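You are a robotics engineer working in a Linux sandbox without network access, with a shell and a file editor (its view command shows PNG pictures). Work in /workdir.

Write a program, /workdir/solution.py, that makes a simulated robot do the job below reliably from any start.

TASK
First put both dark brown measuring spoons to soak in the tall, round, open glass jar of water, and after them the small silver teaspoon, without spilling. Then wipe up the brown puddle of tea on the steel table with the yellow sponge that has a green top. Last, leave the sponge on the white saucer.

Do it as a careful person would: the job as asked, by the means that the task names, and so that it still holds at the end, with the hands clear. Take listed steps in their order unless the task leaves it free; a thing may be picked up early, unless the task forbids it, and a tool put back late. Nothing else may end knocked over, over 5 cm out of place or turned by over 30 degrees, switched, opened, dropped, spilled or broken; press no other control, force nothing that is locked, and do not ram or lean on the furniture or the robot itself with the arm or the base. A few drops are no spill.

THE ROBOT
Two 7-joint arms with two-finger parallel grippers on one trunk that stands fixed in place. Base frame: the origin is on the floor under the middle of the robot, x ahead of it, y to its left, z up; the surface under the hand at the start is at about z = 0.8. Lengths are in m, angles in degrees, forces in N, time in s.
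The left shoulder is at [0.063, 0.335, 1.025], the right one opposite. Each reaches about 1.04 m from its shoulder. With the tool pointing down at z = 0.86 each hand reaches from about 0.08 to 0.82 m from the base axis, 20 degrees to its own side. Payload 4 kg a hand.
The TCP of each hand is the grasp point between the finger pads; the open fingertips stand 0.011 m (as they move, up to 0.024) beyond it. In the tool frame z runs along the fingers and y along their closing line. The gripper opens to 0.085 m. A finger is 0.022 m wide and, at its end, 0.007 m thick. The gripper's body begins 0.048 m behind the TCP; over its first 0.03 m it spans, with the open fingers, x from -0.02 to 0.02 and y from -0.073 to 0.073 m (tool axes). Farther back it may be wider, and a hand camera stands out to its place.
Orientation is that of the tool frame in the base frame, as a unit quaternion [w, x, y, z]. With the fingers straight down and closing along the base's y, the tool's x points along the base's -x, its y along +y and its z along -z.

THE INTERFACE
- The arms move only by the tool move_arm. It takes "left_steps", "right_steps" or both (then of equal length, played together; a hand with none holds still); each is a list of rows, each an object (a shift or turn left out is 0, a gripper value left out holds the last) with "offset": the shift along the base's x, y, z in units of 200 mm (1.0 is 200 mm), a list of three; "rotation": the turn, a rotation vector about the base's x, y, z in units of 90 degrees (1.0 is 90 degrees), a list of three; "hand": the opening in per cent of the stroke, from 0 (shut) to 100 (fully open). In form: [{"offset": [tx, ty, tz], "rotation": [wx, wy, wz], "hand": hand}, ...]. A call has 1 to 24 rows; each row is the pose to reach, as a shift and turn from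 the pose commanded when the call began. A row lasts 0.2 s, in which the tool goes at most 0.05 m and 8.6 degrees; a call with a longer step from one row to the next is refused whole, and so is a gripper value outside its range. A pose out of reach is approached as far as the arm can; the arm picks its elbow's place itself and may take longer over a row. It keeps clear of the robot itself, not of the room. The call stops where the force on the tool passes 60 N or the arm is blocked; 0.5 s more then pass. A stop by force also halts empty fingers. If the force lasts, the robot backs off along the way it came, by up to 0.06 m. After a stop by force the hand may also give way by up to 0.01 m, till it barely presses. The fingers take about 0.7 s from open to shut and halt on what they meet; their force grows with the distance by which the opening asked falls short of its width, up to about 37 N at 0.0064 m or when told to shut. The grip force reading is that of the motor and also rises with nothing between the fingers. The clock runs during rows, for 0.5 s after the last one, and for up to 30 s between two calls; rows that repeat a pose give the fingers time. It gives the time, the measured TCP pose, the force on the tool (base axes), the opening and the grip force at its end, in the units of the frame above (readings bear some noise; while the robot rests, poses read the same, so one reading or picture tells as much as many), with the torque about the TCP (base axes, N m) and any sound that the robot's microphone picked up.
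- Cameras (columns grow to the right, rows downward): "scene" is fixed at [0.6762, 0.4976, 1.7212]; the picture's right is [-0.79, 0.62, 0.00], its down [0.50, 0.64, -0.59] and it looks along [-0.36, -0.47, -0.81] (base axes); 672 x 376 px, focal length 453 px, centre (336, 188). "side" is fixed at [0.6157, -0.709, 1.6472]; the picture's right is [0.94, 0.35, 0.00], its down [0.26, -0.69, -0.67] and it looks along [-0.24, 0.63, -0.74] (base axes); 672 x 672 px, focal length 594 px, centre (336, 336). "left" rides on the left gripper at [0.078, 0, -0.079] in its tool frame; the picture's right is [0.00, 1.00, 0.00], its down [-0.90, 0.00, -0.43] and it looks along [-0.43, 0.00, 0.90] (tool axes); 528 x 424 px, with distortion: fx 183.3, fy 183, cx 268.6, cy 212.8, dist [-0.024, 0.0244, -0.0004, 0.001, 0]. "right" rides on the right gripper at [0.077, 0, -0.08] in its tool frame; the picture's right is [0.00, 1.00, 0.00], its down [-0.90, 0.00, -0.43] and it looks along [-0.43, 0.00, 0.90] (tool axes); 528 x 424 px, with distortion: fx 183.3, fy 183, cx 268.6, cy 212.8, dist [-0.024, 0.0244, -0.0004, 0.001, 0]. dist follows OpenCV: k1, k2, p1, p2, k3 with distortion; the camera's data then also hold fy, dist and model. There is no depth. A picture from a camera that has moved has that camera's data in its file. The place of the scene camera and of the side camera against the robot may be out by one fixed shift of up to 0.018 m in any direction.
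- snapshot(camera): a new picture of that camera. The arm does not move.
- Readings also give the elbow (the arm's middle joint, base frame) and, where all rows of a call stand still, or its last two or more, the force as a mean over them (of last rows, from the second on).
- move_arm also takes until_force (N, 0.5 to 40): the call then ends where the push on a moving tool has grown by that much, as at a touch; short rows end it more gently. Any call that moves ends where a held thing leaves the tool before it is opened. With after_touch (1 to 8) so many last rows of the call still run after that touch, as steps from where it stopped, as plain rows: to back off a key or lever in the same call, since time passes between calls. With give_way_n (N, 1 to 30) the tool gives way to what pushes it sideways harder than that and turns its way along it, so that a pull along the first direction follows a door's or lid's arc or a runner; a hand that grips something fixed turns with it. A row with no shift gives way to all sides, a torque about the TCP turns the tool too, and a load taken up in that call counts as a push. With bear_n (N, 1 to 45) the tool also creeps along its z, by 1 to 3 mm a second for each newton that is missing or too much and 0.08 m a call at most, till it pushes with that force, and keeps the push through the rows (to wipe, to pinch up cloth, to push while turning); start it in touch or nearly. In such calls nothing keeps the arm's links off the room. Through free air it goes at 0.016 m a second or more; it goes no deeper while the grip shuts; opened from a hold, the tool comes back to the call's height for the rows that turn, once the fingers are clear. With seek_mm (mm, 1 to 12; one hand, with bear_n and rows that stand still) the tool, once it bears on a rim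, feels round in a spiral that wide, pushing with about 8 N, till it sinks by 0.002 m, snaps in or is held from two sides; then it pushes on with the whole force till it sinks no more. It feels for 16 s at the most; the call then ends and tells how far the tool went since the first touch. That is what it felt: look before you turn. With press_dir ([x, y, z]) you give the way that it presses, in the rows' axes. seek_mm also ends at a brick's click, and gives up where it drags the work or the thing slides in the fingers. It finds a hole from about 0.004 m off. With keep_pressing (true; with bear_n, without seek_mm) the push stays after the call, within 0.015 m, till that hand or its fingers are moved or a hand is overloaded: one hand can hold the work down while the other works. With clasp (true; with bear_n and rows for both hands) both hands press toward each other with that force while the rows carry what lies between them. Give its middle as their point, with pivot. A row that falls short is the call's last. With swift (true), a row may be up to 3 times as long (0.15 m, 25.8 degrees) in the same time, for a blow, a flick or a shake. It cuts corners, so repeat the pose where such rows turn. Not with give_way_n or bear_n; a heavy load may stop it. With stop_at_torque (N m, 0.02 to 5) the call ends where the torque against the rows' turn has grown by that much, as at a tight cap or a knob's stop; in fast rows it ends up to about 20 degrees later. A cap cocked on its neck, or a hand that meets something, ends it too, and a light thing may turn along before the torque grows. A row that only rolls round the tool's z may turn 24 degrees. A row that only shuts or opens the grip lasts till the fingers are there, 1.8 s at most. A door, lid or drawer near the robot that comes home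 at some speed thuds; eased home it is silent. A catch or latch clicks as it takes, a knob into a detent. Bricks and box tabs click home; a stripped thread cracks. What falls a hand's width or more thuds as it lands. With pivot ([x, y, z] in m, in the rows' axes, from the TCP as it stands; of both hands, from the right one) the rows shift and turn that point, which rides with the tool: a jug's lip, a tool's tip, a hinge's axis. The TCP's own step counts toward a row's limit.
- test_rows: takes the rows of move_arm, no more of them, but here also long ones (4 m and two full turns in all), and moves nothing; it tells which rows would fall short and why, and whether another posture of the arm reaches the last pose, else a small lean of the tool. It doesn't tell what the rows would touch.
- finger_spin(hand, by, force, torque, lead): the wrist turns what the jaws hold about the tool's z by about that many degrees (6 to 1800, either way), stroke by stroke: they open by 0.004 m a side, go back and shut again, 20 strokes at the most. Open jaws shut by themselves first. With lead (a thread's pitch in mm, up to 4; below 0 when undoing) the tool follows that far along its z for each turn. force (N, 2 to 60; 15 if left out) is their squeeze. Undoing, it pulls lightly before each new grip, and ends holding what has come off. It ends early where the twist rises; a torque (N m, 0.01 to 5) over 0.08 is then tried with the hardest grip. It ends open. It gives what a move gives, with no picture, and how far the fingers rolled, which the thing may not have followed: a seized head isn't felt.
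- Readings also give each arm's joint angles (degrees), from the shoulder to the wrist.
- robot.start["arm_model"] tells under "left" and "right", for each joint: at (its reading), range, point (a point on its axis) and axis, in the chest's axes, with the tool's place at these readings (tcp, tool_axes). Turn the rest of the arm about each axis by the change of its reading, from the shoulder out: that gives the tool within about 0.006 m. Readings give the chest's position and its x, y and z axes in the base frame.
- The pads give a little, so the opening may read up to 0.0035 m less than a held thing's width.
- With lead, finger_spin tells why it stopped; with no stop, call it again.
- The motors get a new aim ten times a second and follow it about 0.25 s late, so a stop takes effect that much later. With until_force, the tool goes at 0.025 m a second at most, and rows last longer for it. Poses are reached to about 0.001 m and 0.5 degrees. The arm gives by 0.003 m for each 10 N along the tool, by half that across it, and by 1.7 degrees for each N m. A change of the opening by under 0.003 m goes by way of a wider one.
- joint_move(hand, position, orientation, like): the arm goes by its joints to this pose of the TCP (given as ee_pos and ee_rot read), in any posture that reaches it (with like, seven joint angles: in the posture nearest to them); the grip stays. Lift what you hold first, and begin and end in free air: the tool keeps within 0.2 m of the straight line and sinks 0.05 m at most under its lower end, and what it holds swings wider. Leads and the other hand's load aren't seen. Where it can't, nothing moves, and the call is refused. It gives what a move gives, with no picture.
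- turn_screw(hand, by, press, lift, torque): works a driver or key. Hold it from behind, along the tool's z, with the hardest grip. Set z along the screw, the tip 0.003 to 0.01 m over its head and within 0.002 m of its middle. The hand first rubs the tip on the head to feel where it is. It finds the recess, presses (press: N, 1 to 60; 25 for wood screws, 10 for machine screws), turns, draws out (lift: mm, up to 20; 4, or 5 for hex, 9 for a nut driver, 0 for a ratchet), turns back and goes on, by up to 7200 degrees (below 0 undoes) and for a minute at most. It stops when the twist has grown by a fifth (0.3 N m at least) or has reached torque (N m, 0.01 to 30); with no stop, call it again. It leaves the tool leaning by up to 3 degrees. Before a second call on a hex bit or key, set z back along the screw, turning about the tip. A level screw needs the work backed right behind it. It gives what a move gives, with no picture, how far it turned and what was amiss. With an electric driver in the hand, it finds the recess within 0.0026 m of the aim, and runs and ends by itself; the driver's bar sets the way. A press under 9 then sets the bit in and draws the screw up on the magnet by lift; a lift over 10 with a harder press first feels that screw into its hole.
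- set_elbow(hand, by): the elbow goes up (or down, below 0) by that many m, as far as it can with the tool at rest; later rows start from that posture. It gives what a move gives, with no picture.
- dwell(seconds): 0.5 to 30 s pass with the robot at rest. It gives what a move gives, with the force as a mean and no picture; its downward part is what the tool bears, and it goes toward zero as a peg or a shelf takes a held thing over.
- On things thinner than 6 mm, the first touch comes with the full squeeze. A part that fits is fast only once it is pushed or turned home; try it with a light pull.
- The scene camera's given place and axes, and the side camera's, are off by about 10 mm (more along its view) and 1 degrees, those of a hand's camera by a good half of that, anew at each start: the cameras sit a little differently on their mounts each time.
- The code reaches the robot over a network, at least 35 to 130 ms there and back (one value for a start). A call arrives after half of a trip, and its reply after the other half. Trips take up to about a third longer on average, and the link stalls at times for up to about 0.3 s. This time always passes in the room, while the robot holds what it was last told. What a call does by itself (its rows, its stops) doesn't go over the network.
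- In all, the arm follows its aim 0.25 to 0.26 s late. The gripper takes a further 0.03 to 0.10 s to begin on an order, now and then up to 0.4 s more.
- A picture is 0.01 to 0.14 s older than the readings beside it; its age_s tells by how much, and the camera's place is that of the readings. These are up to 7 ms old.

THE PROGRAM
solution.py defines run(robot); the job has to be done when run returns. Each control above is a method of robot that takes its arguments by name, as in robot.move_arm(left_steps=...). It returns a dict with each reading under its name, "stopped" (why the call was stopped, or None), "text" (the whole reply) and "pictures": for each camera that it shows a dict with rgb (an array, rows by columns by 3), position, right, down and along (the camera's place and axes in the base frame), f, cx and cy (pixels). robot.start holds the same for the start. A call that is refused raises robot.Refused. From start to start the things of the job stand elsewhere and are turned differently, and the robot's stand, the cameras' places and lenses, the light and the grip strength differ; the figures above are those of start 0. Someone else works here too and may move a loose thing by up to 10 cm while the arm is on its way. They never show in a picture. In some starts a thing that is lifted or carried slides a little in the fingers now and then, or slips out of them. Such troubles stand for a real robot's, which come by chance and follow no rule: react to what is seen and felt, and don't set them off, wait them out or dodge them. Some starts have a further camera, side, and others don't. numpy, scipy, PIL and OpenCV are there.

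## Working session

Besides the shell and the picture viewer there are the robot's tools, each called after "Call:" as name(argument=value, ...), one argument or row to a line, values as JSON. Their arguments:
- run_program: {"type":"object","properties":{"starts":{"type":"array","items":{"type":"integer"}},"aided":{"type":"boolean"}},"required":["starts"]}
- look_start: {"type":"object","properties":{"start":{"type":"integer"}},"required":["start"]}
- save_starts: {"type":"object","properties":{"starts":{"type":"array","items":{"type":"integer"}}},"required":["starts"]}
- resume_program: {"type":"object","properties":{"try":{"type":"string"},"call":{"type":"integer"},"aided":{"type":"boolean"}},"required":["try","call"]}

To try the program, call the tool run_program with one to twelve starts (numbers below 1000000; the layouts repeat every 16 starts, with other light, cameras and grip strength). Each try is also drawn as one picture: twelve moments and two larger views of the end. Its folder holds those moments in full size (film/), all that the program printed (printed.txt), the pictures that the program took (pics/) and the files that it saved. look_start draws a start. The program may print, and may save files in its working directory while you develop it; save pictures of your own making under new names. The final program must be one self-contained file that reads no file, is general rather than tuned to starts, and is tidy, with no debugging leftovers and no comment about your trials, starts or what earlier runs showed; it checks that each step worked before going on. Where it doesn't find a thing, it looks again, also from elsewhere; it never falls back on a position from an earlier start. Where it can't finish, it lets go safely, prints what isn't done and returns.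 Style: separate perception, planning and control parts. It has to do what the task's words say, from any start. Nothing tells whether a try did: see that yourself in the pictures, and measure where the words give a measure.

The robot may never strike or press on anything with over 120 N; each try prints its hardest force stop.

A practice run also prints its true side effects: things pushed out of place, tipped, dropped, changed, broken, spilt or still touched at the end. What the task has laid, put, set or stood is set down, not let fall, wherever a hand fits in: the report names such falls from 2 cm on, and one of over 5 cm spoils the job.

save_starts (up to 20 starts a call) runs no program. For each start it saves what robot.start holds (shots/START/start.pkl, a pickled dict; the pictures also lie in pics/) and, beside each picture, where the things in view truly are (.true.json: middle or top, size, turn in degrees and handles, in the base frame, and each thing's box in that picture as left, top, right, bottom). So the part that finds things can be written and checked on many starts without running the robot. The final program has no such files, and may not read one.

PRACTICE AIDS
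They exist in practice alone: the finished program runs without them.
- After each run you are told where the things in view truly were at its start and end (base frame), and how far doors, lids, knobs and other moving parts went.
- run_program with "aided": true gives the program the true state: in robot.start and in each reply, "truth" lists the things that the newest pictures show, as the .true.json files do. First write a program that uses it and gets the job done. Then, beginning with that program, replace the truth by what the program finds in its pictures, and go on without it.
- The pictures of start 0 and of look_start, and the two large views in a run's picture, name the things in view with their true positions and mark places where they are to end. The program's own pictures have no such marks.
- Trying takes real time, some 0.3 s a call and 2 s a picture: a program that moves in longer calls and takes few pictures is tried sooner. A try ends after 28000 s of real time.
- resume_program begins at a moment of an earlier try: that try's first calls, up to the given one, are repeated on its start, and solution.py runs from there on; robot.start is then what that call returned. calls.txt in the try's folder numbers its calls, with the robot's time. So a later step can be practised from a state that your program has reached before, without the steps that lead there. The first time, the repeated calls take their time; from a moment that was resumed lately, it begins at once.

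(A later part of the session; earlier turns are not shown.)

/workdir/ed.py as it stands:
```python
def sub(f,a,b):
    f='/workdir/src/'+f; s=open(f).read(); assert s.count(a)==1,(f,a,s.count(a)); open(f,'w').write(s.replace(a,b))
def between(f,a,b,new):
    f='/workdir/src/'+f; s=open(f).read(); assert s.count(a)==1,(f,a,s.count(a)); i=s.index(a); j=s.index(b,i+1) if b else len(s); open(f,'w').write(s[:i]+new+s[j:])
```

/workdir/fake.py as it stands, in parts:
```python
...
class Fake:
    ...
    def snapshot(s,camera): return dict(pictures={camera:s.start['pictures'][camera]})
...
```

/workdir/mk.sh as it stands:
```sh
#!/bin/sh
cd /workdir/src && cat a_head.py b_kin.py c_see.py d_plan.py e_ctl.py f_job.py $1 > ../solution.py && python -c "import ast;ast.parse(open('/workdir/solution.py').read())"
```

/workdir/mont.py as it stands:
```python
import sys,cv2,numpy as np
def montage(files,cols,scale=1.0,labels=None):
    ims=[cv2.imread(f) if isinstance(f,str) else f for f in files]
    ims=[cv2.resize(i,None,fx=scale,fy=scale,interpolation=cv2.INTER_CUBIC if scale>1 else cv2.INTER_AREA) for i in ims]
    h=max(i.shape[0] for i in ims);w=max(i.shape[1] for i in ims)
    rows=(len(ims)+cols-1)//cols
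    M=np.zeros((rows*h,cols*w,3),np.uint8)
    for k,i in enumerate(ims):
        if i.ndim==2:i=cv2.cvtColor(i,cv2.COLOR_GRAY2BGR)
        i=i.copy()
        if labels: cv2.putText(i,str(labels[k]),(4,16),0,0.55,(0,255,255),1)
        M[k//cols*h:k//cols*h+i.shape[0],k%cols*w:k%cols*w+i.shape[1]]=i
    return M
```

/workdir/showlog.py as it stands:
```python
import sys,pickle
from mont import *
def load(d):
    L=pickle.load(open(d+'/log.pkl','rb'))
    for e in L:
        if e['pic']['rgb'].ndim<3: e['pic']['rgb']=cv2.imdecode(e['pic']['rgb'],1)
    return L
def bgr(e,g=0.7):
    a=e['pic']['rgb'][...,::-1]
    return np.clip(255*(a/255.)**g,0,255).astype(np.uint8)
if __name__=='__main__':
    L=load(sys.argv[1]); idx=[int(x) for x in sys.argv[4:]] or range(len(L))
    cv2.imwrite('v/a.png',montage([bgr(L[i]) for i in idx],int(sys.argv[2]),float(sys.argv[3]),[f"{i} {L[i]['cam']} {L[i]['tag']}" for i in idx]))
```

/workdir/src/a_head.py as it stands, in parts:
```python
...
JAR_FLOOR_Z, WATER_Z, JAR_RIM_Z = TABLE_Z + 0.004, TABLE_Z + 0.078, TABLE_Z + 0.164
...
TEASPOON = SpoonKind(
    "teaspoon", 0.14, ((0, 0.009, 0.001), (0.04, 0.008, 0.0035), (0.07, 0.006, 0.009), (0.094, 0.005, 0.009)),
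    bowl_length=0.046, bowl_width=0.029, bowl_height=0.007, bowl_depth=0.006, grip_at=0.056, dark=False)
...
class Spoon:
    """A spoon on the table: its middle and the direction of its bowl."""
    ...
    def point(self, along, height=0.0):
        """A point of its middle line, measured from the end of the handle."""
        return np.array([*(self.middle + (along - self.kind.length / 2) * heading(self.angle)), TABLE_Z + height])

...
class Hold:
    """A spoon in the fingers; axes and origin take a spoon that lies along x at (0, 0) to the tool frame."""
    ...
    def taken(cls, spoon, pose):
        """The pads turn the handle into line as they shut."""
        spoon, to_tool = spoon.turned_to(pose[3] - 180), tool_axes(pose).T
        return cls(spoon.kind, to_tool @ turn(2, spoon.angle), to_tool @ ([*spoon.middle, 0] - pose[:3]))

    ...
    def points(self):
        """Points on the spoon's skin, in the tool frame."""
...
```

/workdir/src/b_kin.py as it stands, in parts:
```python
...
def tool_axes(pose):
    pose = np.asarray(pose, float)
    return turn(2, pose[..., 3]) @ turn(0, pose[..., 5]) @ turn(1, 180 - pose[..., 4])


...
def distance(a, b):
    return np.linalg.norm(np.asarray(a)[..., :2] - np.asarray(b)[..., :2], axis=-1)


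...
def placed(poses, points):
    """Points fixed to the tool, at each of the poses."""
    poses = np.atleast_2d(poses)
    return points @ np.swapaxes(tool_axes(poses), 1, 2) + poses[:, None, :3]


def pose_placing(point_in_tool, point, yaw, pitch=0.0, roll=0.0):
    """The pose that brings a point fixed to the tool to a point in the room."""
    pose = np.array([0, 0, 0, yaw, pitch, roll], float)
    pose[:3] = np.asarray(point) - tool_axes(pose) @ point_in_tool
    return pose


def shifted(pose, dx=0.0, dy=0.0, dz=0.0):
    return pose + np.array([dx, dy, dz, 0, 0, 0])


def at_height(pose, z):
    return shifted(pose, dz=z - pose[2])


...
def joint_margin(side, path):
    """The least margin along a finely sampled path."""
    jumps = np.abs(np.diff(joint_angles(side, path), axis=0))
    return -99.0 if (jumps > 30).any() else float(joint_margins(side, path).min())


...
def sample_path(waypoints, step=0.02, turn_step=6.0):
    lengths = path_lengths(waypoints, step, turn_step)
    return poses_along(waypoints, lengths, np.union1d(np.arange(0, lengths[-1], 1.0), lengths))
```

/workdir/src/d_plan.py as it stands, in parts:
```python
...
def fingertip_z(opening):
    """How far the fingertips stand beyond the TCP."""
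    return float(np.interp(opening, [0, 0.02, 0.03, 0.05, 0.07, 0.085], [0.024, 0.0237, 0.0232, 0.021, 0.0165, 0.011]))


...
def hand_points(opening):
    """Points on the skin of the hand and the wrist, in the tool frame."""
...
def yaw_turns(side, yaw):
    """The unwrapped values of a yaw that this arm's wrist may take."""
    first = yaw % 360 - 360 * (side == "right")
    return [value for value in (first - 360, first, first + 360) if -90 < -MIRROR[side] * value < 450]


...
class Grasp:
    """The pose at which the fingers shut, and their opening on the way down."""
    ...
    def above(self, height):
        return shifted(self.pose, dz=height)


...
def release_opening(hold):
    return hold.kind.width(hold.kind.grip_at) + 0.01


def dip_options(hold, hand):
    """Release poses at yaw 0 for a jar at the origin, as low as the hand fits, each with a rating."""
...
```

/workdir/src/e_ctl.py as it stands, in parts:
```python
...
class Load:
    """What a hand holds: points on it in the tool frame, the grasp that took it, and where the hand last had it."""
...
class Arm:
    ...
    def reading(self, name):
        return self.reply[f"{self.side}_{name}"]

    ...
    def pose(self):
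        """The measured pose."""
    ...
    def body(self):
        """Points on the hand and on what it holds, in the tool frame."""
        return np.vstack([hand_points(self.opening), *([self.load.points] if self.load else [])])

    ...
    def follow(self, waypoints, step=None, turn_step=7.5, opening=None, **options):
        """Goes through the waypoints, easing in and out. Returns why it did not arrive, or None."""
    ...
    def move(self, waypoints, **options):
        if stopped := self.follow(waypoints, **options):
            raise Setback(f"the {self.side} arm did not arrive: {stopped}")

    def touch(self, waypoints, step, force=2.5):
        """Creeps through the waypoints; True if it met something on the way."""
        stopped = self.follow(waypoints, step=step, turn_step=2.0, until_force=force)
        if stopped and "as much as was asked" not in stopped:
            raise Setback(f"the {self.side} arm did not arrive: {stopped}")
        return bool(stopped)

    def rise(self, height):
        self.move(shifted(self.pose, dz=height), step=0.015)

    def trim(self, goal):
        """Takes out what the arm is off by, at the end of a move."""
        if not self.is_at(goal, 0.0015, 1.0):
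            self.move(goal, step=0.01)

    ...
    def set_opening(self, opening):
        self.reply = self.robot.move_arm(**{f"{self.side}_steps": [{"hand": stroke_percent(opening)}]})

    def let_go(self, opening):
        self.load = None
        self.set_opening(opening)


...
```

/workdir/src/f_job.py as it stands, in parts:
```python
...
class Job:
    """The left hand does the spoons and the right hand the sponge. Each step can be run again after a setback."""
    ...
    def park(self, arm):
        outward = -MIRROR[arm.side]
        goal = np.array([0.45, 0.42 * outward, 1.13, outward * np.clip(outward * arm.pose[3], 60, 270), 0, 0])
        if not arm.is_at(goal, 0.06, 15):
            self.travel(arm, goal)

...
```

View /workdir/v/a.png

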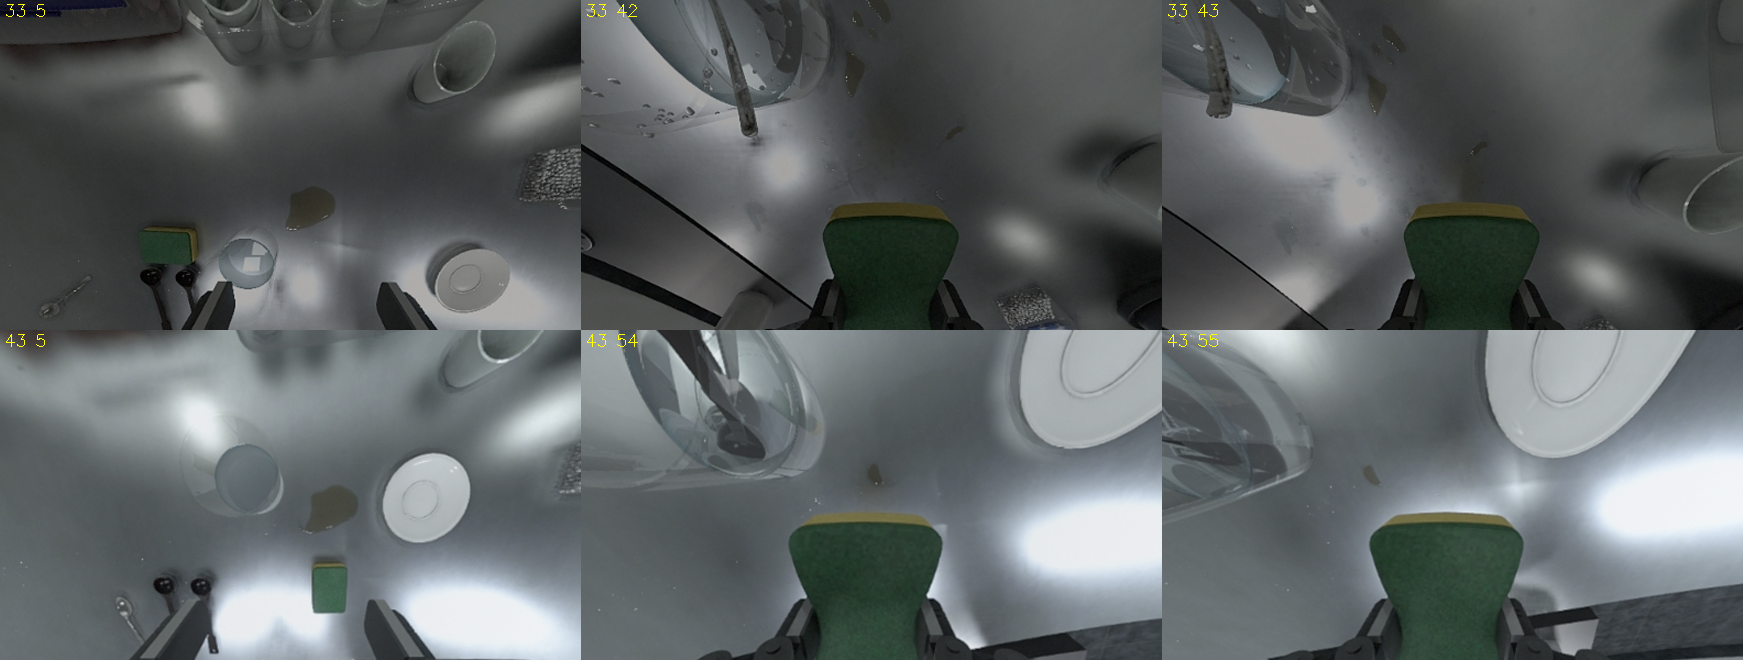

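```bash
cd /workdir; awk '/ 561.5 /{n++} n>=1' runs/015_start40/dbg.txt | grep -v -E "sweep|park|locate|find_sponge|find_saucer|find_jar|find_standing|look_from_both|clear_hands|set_down|plan_dip|spoon_grasp| straddle " | sed -E "s/truth.*(\('teasp'[^)]*\)).*/T \1/" | grep -v "truth \[" | cut -c1-150 | awk '!/^    T/ || $0!=last {print} /^    T/{last=$0}' | head -110
```

```text
   561.5 look_at_spoon  l 16   p[0.288, 0.2161, 0.959] q[37, -1, 10, 125, 1, 56, -88] F[0.1, -0.6, 0.4] w0.0855 g0.1  
  pic 73 left look_at_spoon
    T ('teasp', [0.339, 0.28, 0.806], 12.0, 18)
    find_spoons [teaspoon[ 0.339   0.2801 10.1415]] (1.1s)
  pic 74 left straddle
    still_there True (0.1s)
   571.2 pinch          l  3   p[0.3259, 0.2769, 0.8249] q[21, 20, 12, 136, -10, 25, -11] F[-0.4, 0.5, 0.4] w0.0236 g0.0  
   572.2 pinch          l  1   p[0.3266, 0.2776, 0.8248] q[21, 20, 12, 136, -10, 25, -11] F[-0.3, 0.1, -0.2] w0.0073 g33.4  
   574.0 pinch          l  6   p[0.3256, 0.2774, 0.8755] q[24, 11, 15, 132, -5, 37, -16] F[0.3, 0.3, -0.1] w0.0073 g34.1  
   579.1 dip_spoon      l 17   p[0.4382, 0.3095, 1.0748] q[-7, 34, 24, 77, -38, 116, -31] F[0.7, -0.2, 0.3] w0.0073 g33.6  
   583.2 dip_spoon      l 17   p[0.7497, 0.392, 1.0976] q[-20, 29, 2, 102, -110, 43, -49] F[0.2, 0.2, 0.8] w0.0073 g33.5  
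   584.4 dip_spoon      l  3   p[0.7465, 0.3924, 1.0989] q[-21, 29, 2, 102, -111, 44, -48] F[0.2, -0.1, -0.4] w0.0073 g33.3  
   589.0 dip_spoon      r 19   p[0.7186, 0.1628, 1.0897] q[30, 51, -14, 33, 6, 59, 8] F[-0.6, -0.1, 0.5] w0.0853 g0.1  
  pic 75 right jar_has_moved
    T ('teasp', [0.76, 0.387, 1.082], 169.0, 75)
    still_there True (0.1s)
  pic 76 left dip_spoon
    find_hold hold bowl[ 0.0548 -0.0014  0.0367] end[-0.0577  0.0012  0.0043] ang 73.9 (1.2s)
   592.8 dip_spoon      l  4   p[0.7431, 0.3904, 1.1026] q[-16, 25, 6, 93, -79, 36, -82] F[0.6, -0.2, 1.1] w0.0027 g28.7  
   594.0 dip_spoon      l  3   p[0.7449, 0.3896, 1.1] q[-16, 26, 6, 93, -79, 37, -82] F[0.1, 0.1, -0.3] w0.0027 g28.2  
  pic 77 right jar_has_moved
    T ('teasp', [0.751, 0.384, 1.082], 176.0, 99)
    still_there True (0.1s)
  pic 78 left dip_spoon
    find_hold None (1.0s)
SETBACK the spoon is not seen in the fingers
SETBACK the left arm did not arrive: what it held slipped out
    find_spoons [teaspoon[0.5102 0.628  9.2291]] (6.8s)
    T ('teasp', [0.376, 0.267, 0.807], -180.0, 13)
   663.8 look_at_spoon  l 14   p[0.4261, 0.5997, 0.9593] q[-14, 26, 33, 93, -16, 66, 36] F[-0.1, 0.3, -0.1] w0.0857 g0.0  
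  pic 88 left look_at_spoon
    find_spoons [] (1.5s)
SETBACK no teaspoon is found
    find_spoons [] (7.1s)
SETBACK no teaspoon is found
    find_spoons [teaspoon[  0.3756   0.2674 180.246 ]] (5.8s)
   789.2 look_at_spoon  l 13   p[0.5175, 0.3248, 1.0537] q[-14, 20, -15, 82, -1, 76, 66] F[-0.3, 0.8, -0.6] w0.0857 g0.0  
   792.4 look_at_spoon  l 13   p[0.4181, 0.3203, 0.9591] q[-20, 15, -26, 109, 8, 58, 125] F[-0.1, 0.7, -0.1] w0.0857 g0.0  
  pic 107 left look_at_spoon
    find_spoons [teaspoon[  0.3748   0.2668 181.4717]] (0.9s)
  pic 108 left straddle
    still_there True (0.1s)
   801.4 pinch          l  3   p[0.3884, 0.2667, 0.8246] q[-10, 28, -28, 124, 24, 33, 132] F[-1.0, -0.2, -0.4] w0.029 g0.2  
   802.6 pinch          l  1   p[0.3884, 0.2667, 0.8245] q[-10, 28, -28, 124, 24, 33, 132] F[-0.5, 0.2, -1.3] w0.0029 g28.0  
   803.8 pinch          l  1   p[0.3884, 0.2667, 0.8245] q[-10, 28, -28, 124, 24, 33, 132] F[0.3, 0.3, -1.3] w0.0289 g0.1  
SETBACK the fingers missed the teaspoon
    find_spoons [teaspoon[  0.3758   0.2744 167.7884]] (7.1s)
    T ('teasp', [0.376, 0.272, 0.807], 169.0, 18)
   871.2 look_at_spoon  l 13   p[0.5086, 0.248, 1.0529] q[21, 19, 10, 83, 3, 76, -71] F[0.1, -0.2, 0.7] w0.0847 g0.0  
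   874.3 look_at_spoon  l 13   p[0.4077, 0.1961, 0.9589] q[33, 14, 16, 107, -4, 59, -136] F[0.2, -0.2, -0.7] w0.0847 g0.0  
  pic 118 left look_at_spoon
    find_spoons [] (0.7s)
SETBACK no teaspoon is found
    find_spoons [teaspoon[  0.376    0.2746 168.2926]] (6.0s)
   941.0 look_at_spoon  l 12   p[0.5106, 0.2435, 1.0535] q[26, 20, 16, 82, 1, 77, -69] F[-0.1, -0.6, -0.6] w0.0847 g0.0  
   944.0 look_at_spoon  l 12   p[0.4186, 0.1955, 0.9587] q[38, 16, 22, 106, -7, 60, -133] F[0.4, -0.6, -0.7] w0.0847 g0.0  
  pic 128 left look_at_spoon
    find_spoons [teaspoon[  0.3777   0.273  168.0451]] (0.9s)
  pic 129 left straddle
    still_there True (0.1s)
   954.0 pinch          l  3   p[0.3916, 0.2695, 0.8232] q[28, 26, 24, 125, -20, 32, -134] F[-0.9, 0.1, -0.3] w0.034 g0.3  
   955.2 pinch          l  1   p[0.3915, 0.2696, 0.8241] q[28, 26, 24, 126, -20, 32, -134] F[0.0, -0.1, 2.5] w0.0029 g28.6  
   956.4 pinch          l  1   p[0.3917, 0.2695, 0.8232] q[28, 26, 24, 126, -20, 32, -134] F[-0.2, -0.8, -0.1] w0.0341 g0.2  
SETBACK the fingers missed the teaspoon
    find_spoons [teaspoon[  0.3751   0.2754 165.618 ]] (7.5s)
    T ('teasp', [0.374, 0.273, 0.807], 166.0, 18)
  1032.6 look_at_spoon  l 12   p[0.5147, 0.2458, 1.0535] q[21, 20, 10, 81, 2, 77, -71] F[-0.1, 0.2, 0.5] w0.0856 g0.1  
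  1035.6 look_at_spoon  l 12   p[0.4228, 0.2038, 0.9587] q[32, 16, 17, 105, -6, 60, -133] F[0.2, -0.2, -0.3] w0.0856 g0.1  
  pic 139 left look_at_spoon
    find_spoons [teaspoon[  0.3747   0.2734 165.2245]] (1.1s)
  pic 140 left straddle
    still_there True (0.1s)
  1046.7 pinch          l  3   p[0.3877, 0.2708, 0.8233] q[24, 26, 19, 126, -16, 31, -134] F[0.2, -0.5, -0.7] w0.0338 g0.0  
  1047.9 pinch          l  1   p[0.388, 0.271, 0.8239] q[24, 25, 19, 126, -16, 31, -135] F[0.9, 0.8, 2.4] w0.0029 g28.4  
  1049.0 pinch          l  1   p[0.3874, 0.2702, 0.8239] q[24, 25, 19, 126, -16, 31, -135] F[0.1, 0.2, 0.1] w0.0339 g0.1  
SETBACK the fingers missed the teaspoon
    find_spoons [teaspoon[  0.3718   0.2719 164.2716]] (7.8s)
    T ('teasp', [0.372, 0.271, 0.807], 164.0, 13)
  1116.5 look_at_spoon  l 12   p[0.5144, 0.2462, 1.0541] q[25, 20, 16, 82, 0, 77, -69] F[0.4, -1.0, 0.3] w0.0851 g0.1  
  1119.5 look_at_spoon  l 12   p[0.4211, 0.2113, 0.9592] q[36, 16, 23, 106, -7, 60, -130] F[0.2, -0.1, 0.2] w0.0851 g0.1  
  pic 150 left look_at_spoon
    find_spoons [teaspoon[  0.3718   0.273  167.377 ]] (0.9s)
  pic 151 left straddle
    still_there True (0.1s)
  1130.2 pinch          l  3   p[0.3847, 0.2699, 0.8234] q[28, 26, 24, 127, -20, 31, -133] F[-0.1, -0.6, 0.0] w0.0336 g0.1  
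  1131.6 pinch          l  1   p[0.3851, 0.2699, 0.824] q[28, 26, 24, 126, -20, 31, -133] F[0.8, 0.8, 1.9] w0.0026 g28.1  
  1132.6 pinch          l  1   p[0.385, 0.2699, 0.8239] q[28, 26, 24, 126, -20, 31, -133] F[0.0, 0.3, -0.3] w0.034 g0.0  
SETBACK the fingers missed the teaspoon
    find_spoons [teaspoon[  0.3706   0.2707 166.7829]] (7.6s)
    T ('teasp', [0.371, 0.269, 0.807], 167.0, 13)
  1208.8 look_at_spoon  l 13   p[0.513, 0.2495, 1.054] q[21, 19, 10, 82, 3, 77, -70] F[-0.2, -0.4, 0.9] w0.0855 g0.1  
  1212.0 look_at_spoon  l 13   p[0.4123, 0.2157, 0.9596] q[32, 14, 17, 108, -4, 59, -133] F[-0.1, -0.5, -0.1] w0.0855 g0.0  
  pic 161 left look_at_spoon
    find_spoons [teaspoon[  0.3724   0.2727 169.4853]] (1.3s)
  pic 162 left straddle
    still_there True (0.2s)
  1221.9 pinch          l  3   p[0.3852, 0.2704, 0.8247] q[25, 25, 20, 127, -16, 30, -140] F[0.2, -1.0, 0.1] w0.0338 g0.0  
  1223.0 pinch          l  1   p[0.3849, 0.2704, 0.8247] q[25, 25, 20, 127, -16, 30, -140] F[0.6, -0.5, -0.2] w0.0031 g27.8  
  1225.5 pinch          l  6   p[0.3853, 0.2714, 0.8738] q[29, 18, 23, 123, -11, 40, -144] F[0.2, -0.2, -0.4] w0.0031 g28.6  
  1229.9 dip_spoon      l 13   p[0.5374, 0.323, 1.0604] q[5, 10, 25, 102, -39, 57, -102] F[0.4, -0.1, -0.9] w0.0031 g28.3  
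  1233.1 dip_spoon      l 13   p[0.7433, 0.3965, 1.0977] q[-26, 51, 12, 58, -82, 91, -71] F[0.8, -0.1, -0.8] w0.0031 g27.9  
  1237.5 dip_spoon      r 19   p[0.7179, 0.1635, 1.0889] q[35, 50, 3, 34, -10, 59, 13] F[0.6, 0.6, 0.4] w0.0853 g0.1  
  pic 163 right jar_has_moved
    T ('teasp', [0.745, 0.387, 1.082], 145.0, 100)
    still_there True (0.1s)
  pic 164 left dip_spoon
    find_hold None (1.7s)
SETBACK the spoon is not seen in the fingers
    find_spoons [teaspoon[  0.4462   0.6264 173.8701]] (8.6s)
SETBACK the left hand has no free way
```

```bash
cd /workdir; python showlog.py runs/015_start40 3 1.0 63 76 164 62 75 163
```

```text
(no output)
```

View /workdir/v/a.png

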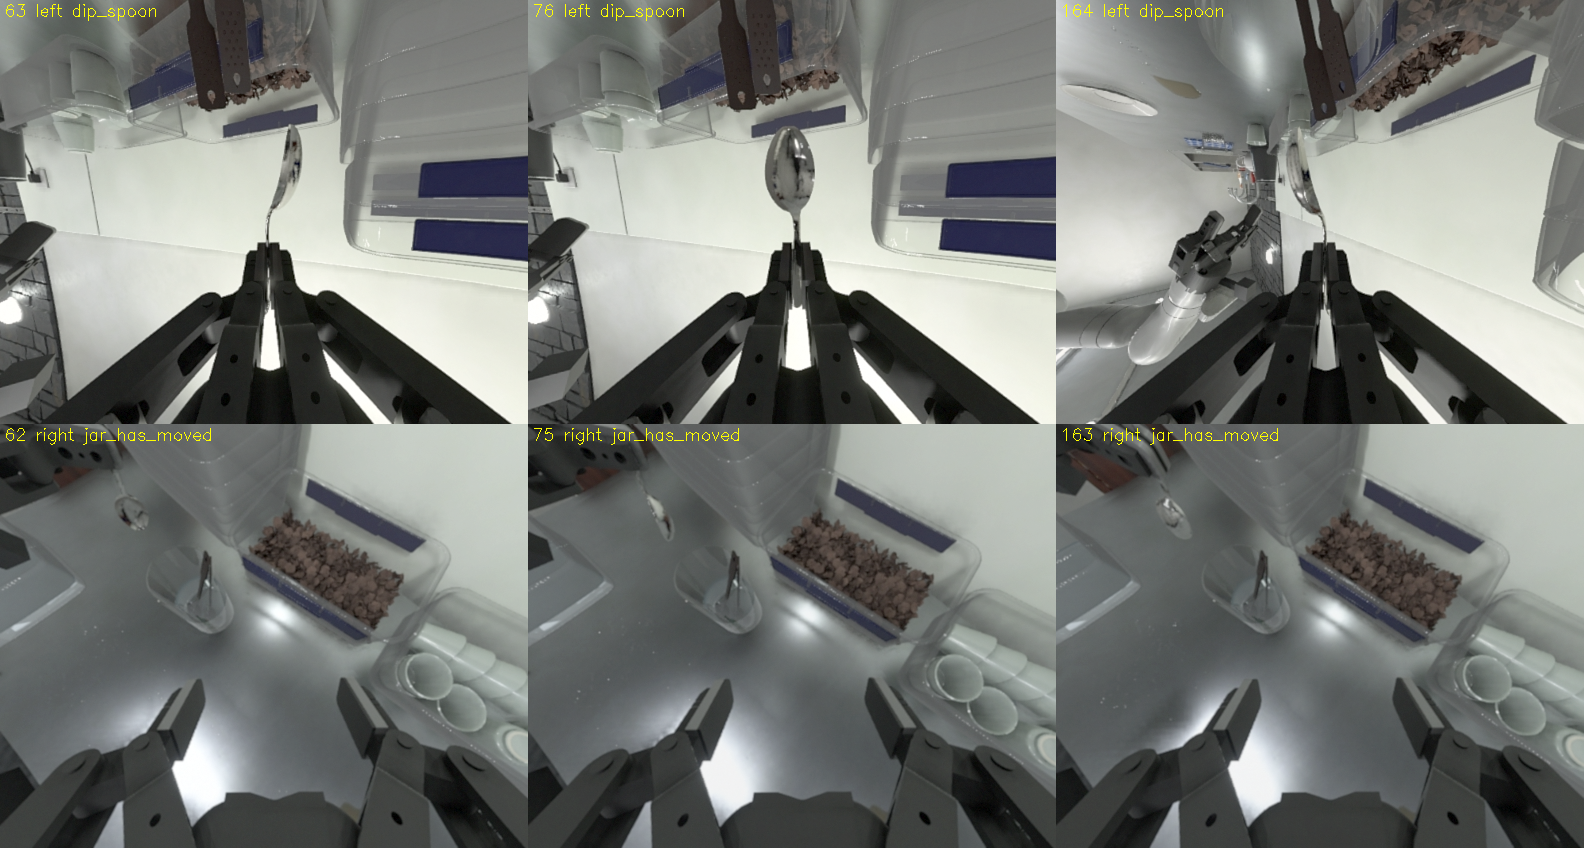

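```bash
cd /workdir; cat fake.py; cat fake2.py; cat lay.py | head -30
```

```text
"""kinematic stand-in for the robot with stubbed perception, to catch plain errors before a real run"""
import sys,pickle,json,numpy as np,time,copy,types,traceback
from scipy.spatial.transform import Rotation as Rot
def module():
    M=types.ModuleType('M'); sys.modules['M']=M
    exec(compile(''.join(open('src/'+f).read() for f in 'a_head.py b_kin.py c_see.py d_plan.py e_ctl.py f_job.py'.split()),'solution.py','exec'),M.__dict__); return M
M=module(); np.set_printoptions(precision=3,suppress=True,linewidth=200)
PUD={0:(.589,-.127),1:(.588,-.126),2:(.639,-.126),3:(.64,-.177),4:(.688,-.074),5:(.639,-.177),6:(.589,-.127),7:(.69,-.178),8:(.639,-.127),9:(.639,-.077),10:(.639,-.126),11:(.636,-.175)}
def layout(n):
    T={}
    for c in('scene','side','left','right'):
        for t in json.load(open(f'shots/{n}/pics/000_{c}.true.json'))['things']: T[(t['name'],tuple(t['centre']))]=t
    sc=M.Scene()
    for t in T.values():
        c=np.array(t['centre'][:2])
        if t['name']=='measuring spoon': sc.spoons.append(M.Spoon(M.MEASURING_SPOON,c,t['yaw']))
        if t['name']=='teaspoon': sc.spoons.append(M.Spoon(M.TEASPOON,c,t['yaw']))
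        if 'jar' in t['name']: sc.jar=c
        if t['name']=='saucer': sc.saucer=c
        if t['name']=='sponge':
            k=np.array(t['corners'])[:,:2]; e=max([k[1]-k[0],k[2]-k[1]],key=np.linalg.norm); sc.sponge=M.Sponge(c,float(M.bearing(e)),0.8)
    g=M.grid_round(np.array(PUD.get(n,(.64,-.127))),0.04); sc.puddle=g[M.distance(g,g.mean((0,1)))<0.038]
    return sc
class Fake:
    class Refused(Exception): pass
    def __init__(s,n,verbose):
        s.start=pickle.load(open(f'shots/{n}/start.pkl','rb')); s.s=dict(s.start); s.s['stopped']=None; s.v=verbose; s.sc=layout(n); s.worst=99
    def snapshot(s,camera): return dict(pictures={camera:s.start['pictures'][camera]})
    def joint_move(s,**k): return s.s
    def move_arm(s,left_steps=None,right_steps=None,**k):
        h='left' if left_steps else 'right'; rows=left_steps or right_steps; assert len(rows)<=24
        q=s.s[h+'_ee_rot']; R0=Rot.from_quat([*q[1:],q[0]]); p0=np.array(s.s[h+'_ee_pos']); pp,Rp=p0,R0; s.s=dict(s.s); s.s['stopped']=None
        for r in rows:
            p=p0+0.2*np.array(r.get('offset',[0,0,0])); R=Rot.from_rotvec(np.array(r.get('rotation',[0,0,0]))*np.pi/2)*R0
            assert np.linalg.norm(p-pp)<=0.05 and np.degrees((R*Rp.inv()).magnitude())<=8.6,(np.linalg.norm(p-pp),np.degrees((R*Rp.inv()).magnitude())); pp,Rp=p,R
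            if 'hand' in r: s.s[h+'_opening']=r['hand']*0.00085 or s.width
            if 'until_force' in k and (M.placed(np.array([*p,0,0,0]),np.zeros((1,3)))[0,0]+R.apply(M.hand_points(s.s[h+'_opening'] if h=='left' else 0.047)[:6]))[:,2].min()<(-0.0005+0.8 if h=='left' else 0.8055): s.s['stopped']='as much as was asked'; break
        q=R.as_quat(); s.s[h+'_ee_pos']=np.round(p,4).tolist(); s.s[h+'_ee_rot']=[q[3],*q[:3]]
        yaw,roll,pitch=(R*Rot.from_euler('y',180,degrees=True)).as_euler('ZXY',degrees=True); po=np.array([*p,yaw,-pitch,roll])
        j=s.s[h+'_joint angles']=M.joint_angles(h,po)[0].tolist(); s.s[h+'_elbow']=(M.shoulder(h)+M.turn(2,M.MIRROR[h]*j[0])@M.turn(1,j[1])@[0,0,M.UPPER_ARM]).tolist(); s.s['time']+=0.2*len(rows)+0.5
        if s.v: print(f"{s.s['time']:6.1f}",h[0],len(rows),po,np.round(j),sys._getframe(4).f_code.co_name)
        return s.s
def one(n,verbose=False):
    f=Fake(n,verbose); sc=f.sc; out=[]; st={'n':0}
    class Cal:
        def __init__(s,v): s.views=v; s.mount=v[0].mount
        def refine(s,l): pass
    M.Calibration=Cal; M.find_landmarks=lambda v:[]
    M.find_jar=lambda *a:sc.jar; M.find_saucer=lambda *a:sc.saucer; M.find_puddle=lambda *a:sc.puddle
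    def fs(v,g,s):
        if sys._getframe(1).f_code.co_name=='check_sponge_on_saucer': return M.Sponge(sc.saucer,0,0.81)
        return sc.sponge
    M.find_sponge=fs
    M.find_spoons=lambda v,kind,g,count,scene:[copy.copy(x) for x in (scene.lying(kind) if len(v)<3 else sc.lying(kind))][:count]
    M.still_there=lambda *a:True; M.sponge_in_fingers=lambda v:True; M.find_hold=lambda v,h:h; M.find_tea_left=lambda *a:[]
    def stand(v,jar):
        st['n']+=1
        return [np.array([[-0.025,0.01,0.824],[0.052,-0.02,0.973]]),np.array([[0.01,0.024,0.824],[0.01,-0.055,0.973]])][:st['n']]
    M.find_standing=stand
    pd=M.plan_dip
    def plan(*a):
        t=time.process_time(); d=pd(*a); out.append(f'dip {d and d.release} bz {d and round(d.bowl_z,3)} {time.process_time()-t:.1f}s'); return d
    wr=M.winding_route; sg,pg=M.spoon_grasp,M.sponge_grasp
    def spg(sp,x):
        g=sg(sp,x); f.width=x.kind.width(x.kind.grip_at)
        if g and (abs(M.wrap(g.pose[3]-180-x.angle))>1 or g.pose[4:].any()): out.append(f'odd {x.kind.name} skew {M.wrap(g.pose[3]-180-x.angle):.0f} {g.pose[4:]}')
        return g
    def pgg(sp,x,tea):
        t=time.process_time(); g=pg(sp,x,tea)
        if g and (abs(M.wrap(g.pose[3]-x.angle,180))>1 or g.pose[4:].any()): out.append(f'odd sponge skew {M.wrap(g.pose[3]-x.angle,180):.0f} {g.pose[4:]} {time.process_time()-t:.1f}s')
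        return g
    M.spoon_grasp,M.sponge_grasp=spg,pgg
    def wind(*a):
        t=time.process_time(); d=wr(*a); out.append(f"wind {a[0]} {d and np.array(d).round(2).tolist()} {time.process_time()-t:.1f}s"); return d
    M.winding_route=wind; M.plan_dip=plan; M.print=lambda *a:out.append(' '.join(map(str,a))); t=time.process_time()
    try: M.run(f)
    except Exception: out.append(traceback.format_exc())
    M.plan_dip=pd; M.winding_route=wr; M.spoon_grasp,M.sponge_grasp=sg,pg
    return f"== {n} t {f.s['time']:.0f} cpu {time.process_time()-t:.0f}\n  "+'\n  '.join(out)
if __name__=='__main__':
    a=[int(x) for x in sys.argv[1:]]
    if len(a)==1: print(one(a[0],True))
    else:
        from multiprocessing import Pool
        for o in Pool(2).map(one,a or range(16)): print(o)
import fake,numpy as np,sys,itertools
M=fake.M; base=fake.layout
def rand(n):
    r=np.random.default_rng(n); off=r.choice([-0.05,0,0.05],2)
    U=lambda x0,x1,y0,y1: np.array([r.uniform(x0,x1),r.uniform(y0,y1)])+off
    while True:
        sc=M.Scene(); sc.spoons=[M.Spoon(M.MEASURING_SPOON,np.array([0.422,0.199])+off,0.),M.Spoon(M.MEASURING_SPOON,np.array([0.419,0.128])+off,0.),M.Spoon(M.TEASPOON,U(0.33,0.55,0.25,0.58),r.uniform(-180,180))]
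        sc.jar=U(0.5,0.79,-0.06,0.42); sc.sponge=M.Sponge(U(0.32,0.62,-0.3,0.19),r.uniform(0,180),0.8); sc.saucer=U(0.35,0.69,-0.5,-0.14)
        pud=np.array([0.639,-0.127])+off; g=M.grid_round(pud,0.04); sc.puddle=g[M.distance(g,pud)<0.04]
        B=list(sc.blocks())+[(0,pud,pud,0.04,0)]
        if all(a[0] is b[0] or M.segment_distance(np.linspace(a[1],a[2],20),b[1],b[2]).min()-a[3]-b[3]>0.015 for a,b in itertools.combinations(B,2)): return sc
class F(fake.Fake):
    def __init__(s,n,v):
        fake.layout=lambda k:rand(n); super().__init__(n%16,v)
Base=fake.Fake; fake.Fake=F
def one(n):
    o=fake.one(n); sc=rand(n)
    if 'Setback' in o or 'Trace' in o: o+=f"\n  L jar {sc.jar} tea {sc.spoons[2].place} m {sc.spoons[0].middle} sponge {sc.sponge.place} saucer {sc.saucer}"
    return o
if __name__=='__main__':
    a=[int(x) for x in sys.argv[1:]]
    if len(a)==1: print(fake.one(a[0],True))
    else:
        from multiprocessing import Pool
        for o in Pool(2).imap(one,range(*a) if len(a)==2 else a): print(o,flush=True)
import json,pickle,numpy as np
def layout(s,M):
    T={}
    for c in('scene','side','left','right'):
        for t in json.load(open(f'shots/{s}/pics/000_{c}.true.json'))['things']: T[(t['name'],tuple(t['centre']))]=t
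    return from_truth(T.values(),M)
def from_truth(T,M):
    sc=M.Scene()
    for t in T:
        c=np.array(t['centre'][:2])
        if t['name']=='measuring spoon': sc.spoons.append(M.Spoon(M.MEASURING_SPOON,c-0.094*M.heading(t['yaw']),t['yaw']))
        if t['name']=='teaspoon': sc.spoons.append(M.Spoon(M.TEASPOON,c-0.07*M.heading(t['yaw']),t['yaw']))
        if 'jar' in t['name']: sc.jar=c
        if t['name']=='saucer': sc.saucer=c
        if t['name']=='sponge':
            k=np.array(t['corners'])[:,:2]; e=max([k[1]-k[0],k[2]-k[1]],key=np.linalg.norm); sc.sponge=M.Sponge(c,float(M.bearing(e)))
    return sc
```

```bash
cd /workdir; cat > t17.py <<'EOF'
exec(''.join(open('src/'+f).read() for f in('a_head.py','b_kin.py','c_see.py','d_plan.py')))
np.set_printoptions(precision=3,suppress=True,linewidth=200)
def grasp(sp,along,pitch,yaw):
    op=0.026
    # lowest corner on the table at along
    corner=np.array([-0.011*np.sign(-pitch)*-1,0,fingertip_z(op)])
    cs=np.array([[0.011,0,fingertip_z(op)],[-0.011,0,fingertip_z(op)]])
    c=cs[np.argmin((cs@tool_axes([0,0,0,yaw,pitch,0]).T)[:,2])] if pitch else cs.mean(0)
    return pose_placing(c,sp.point(along),yaw,pitch),c
for along in (0.015,0.025,0.035,0.056):
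  for pitch in (0,-20,-30,-40,-50,-60):
    k=replace(TEASPOON,grip_at=along); sp=Spoon(k,np.array([0.4,0.3]),0)
    p,c=grasp(sp,along,pitch,180); h=Hold.taken(sp,p); body=hand_points(release_opening(h))
    P,R=dip_options(h,body); 
    if not len(P): print(along,pitch,'none'); continue
    tips=placed(P,h.points())[...,2].min(1)-JAR_FLOOR_Z; b=np.argsort(-R)[:len(R)//4]
    print(along,pitch,c,'ang %.0f'%h.angle,len(P),'fall best',tips.min().round(3),'top quarter',np.median(tips[b]).round(3),'hand low',placed(p,body[body[:,2]<-0.03])[...,2].min().round(3))
for pitch in (-35,-45,-55):
  print(pitch)
  for x,y in ((0.32,0.29),(0.36,0.41),(0.42,0.16),(0.46,0.46),(0.46,0.31),(0.5,0.2)):
    s=''
    for a in range(-180,180,15):
        sp=Spoon(TEASPOON,np.array([x,y]),a)
        m=max(joint_margin('left',sample_path([shifted(grasp(sp,0.025,pitch,yaw)[0],dz=0.06),grasp(sp,0.025,pitch,yaw)[0]])) for yaw in yaw_turns('left',a+180))
        s+='#' if m>8 else '+' if m>0 else '.'
    print('  ',x,y,s[:12],s[12:])
EOF
python t17.py
```

```text
0.015 0 [0.    0.    0.023] ang 93 835 fall best 0.05 top quarter 0.053 hand low 0.856
0.015 -20 [-0.011  0.     0.023] ang 73 876 fall best 0.039 top quarter 0.046 hand low 0.85
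0.015 -30 [-0.011  0.     0.023] ang 63 870 fall best 0.028 top quarter 0.038 hand low 0.844
0.015 -40 [-0.011  0.     0.023] ang 53 852 fall best 0.018 top quarter 0.029 hand low 0.838
0.015 -50 [-0.011  0.     0.023] ang 43 830 fall best 0.009 top quarter 0.02 hand low 0.83
0.015 -60 [-0.011  0.     0.023] ang 33 802 fall best 0.001 top quarter 0.012 hand low 0.815
0.025 0 [0.    0.    0.023] ang 93 882 fall best 0.059 top quarter 0.062 hand low 0.856
0.025 -20 [-0.011  0.     0.023] ang 73 953 fall best 0.048 top quarter 0.056 hand low 0.85
0.025 -30 [-0.011  0.     0.023] ang 63 933 fall best 0.038 top quarter 0.048 hand low 0.844
0.025 -40 [-0.011  0.     0.023] ang 53 870 fall best 0.028 top quarter 0.038 hand low 0.838
0.025 -50 [-0.011  0.     0.023] ang 43 852 fall best 0.019 top quarter 0.03 hand low 0.83
0.025 -60 [-0.011  0.     0.023] ang 33 850 fall best 0.011 top quarter 0.022 hand low 0.815
0.035 0 [0.    0.    0.023] ang 93 954 fall best 0.068 top quarter 0.072 hand low 0.856
0.035 -20 [-0.011  0.     0.023] ang 73 980 fall best 0.058 top quarter 0.065 hand low 0.85
0.035 -30 [-0.011  0.     0.023] ang 63 947 fall best 0.047 top quarter 0.057 hand low 0.844
0.035 -40 [-0.011  0.     0.023] ang 53 938 fall best 0.037 top quarter 0.048 hand low 0.838
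0.035 -50 [-0.011  0.     0.023] ang 43 925 fall best 0.028 top quarter 0.039 hand low 0.83
0.035 -60 [-0.011  0.     0.023] ang 33 915 fall best 0.02 top quarter 0.032 hand low 0.815
0.056 0 [0.    0.    0.023] ang 93 990 fall best 0.088 top quarter 0.093 hand low 0.856
0.056 -20 [-0.011  0.     0.023] ang 73 990 fall best 0.078 top quarter 0.085 hand low 0.85
0.056 -30 [-0.011  0.     0.023] ang 63 990 fall best 0.067 top quarter 0.077 hand low 0.844
0.056 -40 [-0.011  0.     0.023] ang 53 990 fall best 0.057 top quarter 0.068 hand low 0.837
0.056 -50 [-0.011  0.     0.023] ang 43 990 fall best 0.048 top quarter 0.059 hand low 0.83
0.056 -60 [-0.011  0.     0.023] ang 33 985 fall best 0.04 top quarter 0.052 hand low 0.815
-35
   0.32 0.29 ............ ............
   0.36 0.41 ......+++... ......+++...
   0.42 0.16 ..+####+.... ..+###++....
   0.46 0.46 ....++####+. ....+#####+.
   0.46 0.31 ...++####... ...+####+...
   0.5 0.2 ..+######... .+######+...
-45
   0.32 0.29 ............ ............
   0.36 0.41 ............ ............
   0.42 0.16 ..+++++..... ...+++++....
   0.46 0.46 ....++##++.. ......+##++.
   0.46 0.31 ...+++++.... .....++++...
   0.5 0.2 ..+####+.... ...+####+...
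-55
   0.32 0.29 ............ ............
   0.36 0.41 ............ ............
   0.42 0.16 ..++++...... ....++++....
   0.46 0.46 .....++++... .......+++..
   0.46 0.31 ...++++..... ......+++...
   0.5 0.2 ...+##+..... ....+##+....
```

```bash
cd /workdir; cp -r src src_bak3; cat > src/x_slant.py <<'EOF'

OUT=open('dbg.txt','w'); np.set_printoptions(precision=4,suppress=True,linewidth=250)
def D(*a): print(*a,file=OUT,flush=True)
def run(robot):
    job=Job(robot); L=job.left
    def tea():
        T=robot.snapshot(camera='left')['truth']; T=T['things'] if isinstance(T,dict) else T
        return next(t for t in T if t['name']=='teaspoon')
    def gr(sp,along,pitch,op):
        yaw=(sp.angle+180)%360
        return Grasp(pose_placing([-0.011*(pitch!=0),0,fingertip_z(op)],sp.point(along),yaw,pitch),op)
    job.park(job.right)
    L.move(np.array([0.45,0.33,1.0,180,0,0]))
    def take(at,pitch,lift):
        t=tea(); sp=Spoon(TEASPOON,np.array(t['centre'][:2]),t['yaw']); g=gr(sp,at,pitch,0.025)
        L.move([at_height(L.pose,max(L.pose[2],0.9)),g.above(0.07),g.above(0.03)],opening=0.025); L.trim(g.above(0.03)); L.touch(g.above(0.005),0.005); L.touch(g.above(-0.005),0.001)
        dz=L.pose[2]-g.pose[2]
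        if lift: L.move(shifted(L.pose,dz=lift),step=0.002)
        L.set_opening(0); D(at,pitch,lift,'from',t['centre'],t['yaw'],t['tilt'],'dz %.4f %.4f'%(dz,L.pose[2]-g.pose[2]),'w',L.opening,'F',L.reading('force'))
        L.load=Load(np.zeros((1,3)),g,L.pose); return sp,g
    def put(g): L.move(g.above(0.012),step=0.015); L.touch(g.above(-0.004),0.001,force=2.0); L.move(shifted(L.pose,dz=0.001),step=0.002); L.let_go(0.025); L.rise(0.05)
    def report(tag):
        h=tea(); p=L.pose; D('    ',tag,'w',L.opening,'mid in tool',(h['centre']-p[:3])@tool_axes(p),'tilt',h['tilt'],'pitch %.0f'%p[4])
    stage=Spoon(TEASPOON,np.array([0.5,0.31]),-75)
    sp,g=take(0.056,0,0.0008); L.rise(0.04); g2=gr(stage,0.056,0,0.025); L.move(g2.above(0.04)); put(g2)
    res=[]
    for at,pitch,lift in [(0.011,0,0.0008),(0.011,0,0),(0.018,0,0.0008),(0.018,0,0),(0.026,0,0.0008),(0.026,0,0),(0.015,-30,0),(0.015,-50,0),(0.025,-50,0),(0.015,-50,0.0008),(0.025,-30,0.0008),(0.035,-50,0.0008)]:
        try:
            sp,g=take(at,pitch,lift); L.rise(0.03); report('up')
            L.move([shifted(L.pose,dx=0.04,dz=0.01),shifted(L.pose,dy=-0.04),L.pose]); L.reply=robot.dwell(seconds=20); report('later')
            put(gr(stage,at,pitch,0.025)); res.append('+')
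        except Setback as e:
            D('    LOST',e); L.load=None; res.append('-'); L.follow(shifted(L.pose,dz=0.03),opening=0.03)
    print(''.join(res))
EOF
./mk.sh x_slant.py
```

```text
(no output)
```

Call:
run_program(
  starts=[7],
  aided=true,
)

```text
start 7: the program crashed; ended at 25 s after 11 calls; force stops 0; side effects: none; picture: runs/016_start7/film.png
truly, at the start (base frame, m): measuring spoon middle [0.473, 0.149, 0.803], turned 0.0 degrees; glass storage jar middle [0.805, 0.2, 0.882], turned 140.0 degrees; measuring spoon middle [0.47, 0.078, 0.803], turned 0.0 degrees; teaspoon middle [0.458, 0.314, 0.807], turned 134.0 degrees; sponge middle [0.432, -0.153, 0.816]; saucer middle [0.521, -0.435, 0.81], turned -1.0 degrees
truly, at the end (base frame, m): measuring spoon middle [0.473, 0.149, 0.803], turned 0.0 degrees; glass storage jar middle [0.805, 0.2, 0.882], turned 140.0 degrees; measuring spoon middle [0.47, 0.078, 0.803], turned 0.0 degrees; teaspoon middle [0.437, 0.245, 0.807], turned 137.0 degrees; sponge middle [0.432, -0.153, 0.816]; saucer middle [0.521, -0.435, 0.81], turned -1.0 degrees; soaking tub middle [0.507, 0.655, 0.847], turned -89.0 degrees
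Traceback (most recent call last):
  File "solution.py", line 1782, in run
    sp,g=take(0.056,0,0.0008); L.rise(0.04); g2=gr(stage,0.056,0,0.025); L.move(g2.above(0.04)); put(g2)
                               ~~~~~~^^^^^^
  File "solution.py", line 1365, in rise
    self.move(shifted(self.pose, dz=height), step=0.015)
    ~~~~~~~~~^^^^^^^^^^^^^^^^^^^^^^^^^^^^^^^^^^^^^^^^^^^
  File "solution.py", line 1355, in move
    raise Setback(f"the {self.side} arm did not arrive: {stopped}")
<run_path>.Setback: the left arm did not arrive: what it held slipped out
```

```bash
cd /workdir; cat $(ls -d runs/016*)/dbg.txt
```

```text
0.056 0 0.0008 from [0.458, 0.314, 0.807] 134.0 0 dz 0.0004 0.0015 w 0.0001 F [0.5, 0.1, -0.1]
```

```bash
cd /workdir; python - <<'EOF'
from ed import *
sub('x_slant.py',"""        L.move([at_height(L.pose,max(L.pose[2],0.9)),g.above(0.07),g.above(0.03)],opening=0.025); L.trim""","""        L.move([at_height(L.pose,max(L.pose[2],0.9)),g.above(0.07),g.above(0.03)],opening=0.025)
        if distance(tea()['centre'],t['centre'])>0.002: return take(at,pitch,lift)
        L.trim""")
EOF
./mk.sh x_slant.py
```

```text
(no output)
```

Call:
run_program(
  starts=[39],
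  aided=true,
)

```text
start 39: the program ran to its end; ended at 449 s after 196 calls; force stops 0; side effects: none; picture: runs/017_start39/film.png
truly, at the start (base frame, m): measuring spoon middle [0.473, 0.149, 0.803], turned 0.0 degrees; glass storage jar middle [0.805, 0.2, 0.882], turned 140.0 degrees; measuring spoon middle [0.47, 0.078, 0.803], turned 0.0 degrees; teaspoon middle [0.458, 0.314, 0.807], turned 134.0 degrees; sponge middle [0.432, -0.153, 0.816]; saucer middle [0.521, -0.435, 0.81], turned -1.0 degrees
truly, at the end (base frame, m): measuring spoon middle [0.473, 0.149, 0.803], turned 0.0 degrees; glass storage jar middle [0.805, 0.2, 0.882], turned 140.0 degrees; measuring spoon middle [0.47, 0.078, 0.803], turned 0.0 degrees; teaspoon middle [0.501, 0.309, 0.807], turned -77.0 degrees; sponge middle [0.432, -0.153, 0.816]; saucer middle [0.521, -0.435, 0.81], turned -1.0 degrees; soaking tub middle [0.507, 0.655, 0.847], turned -89.0 degrees
truly, parts that move: front handle of the herb box turns from 0 (shut) to 95 (open) degrees: 0 at the start, 0 to 0 on the way, 0 at the end
--+++++++-++
```

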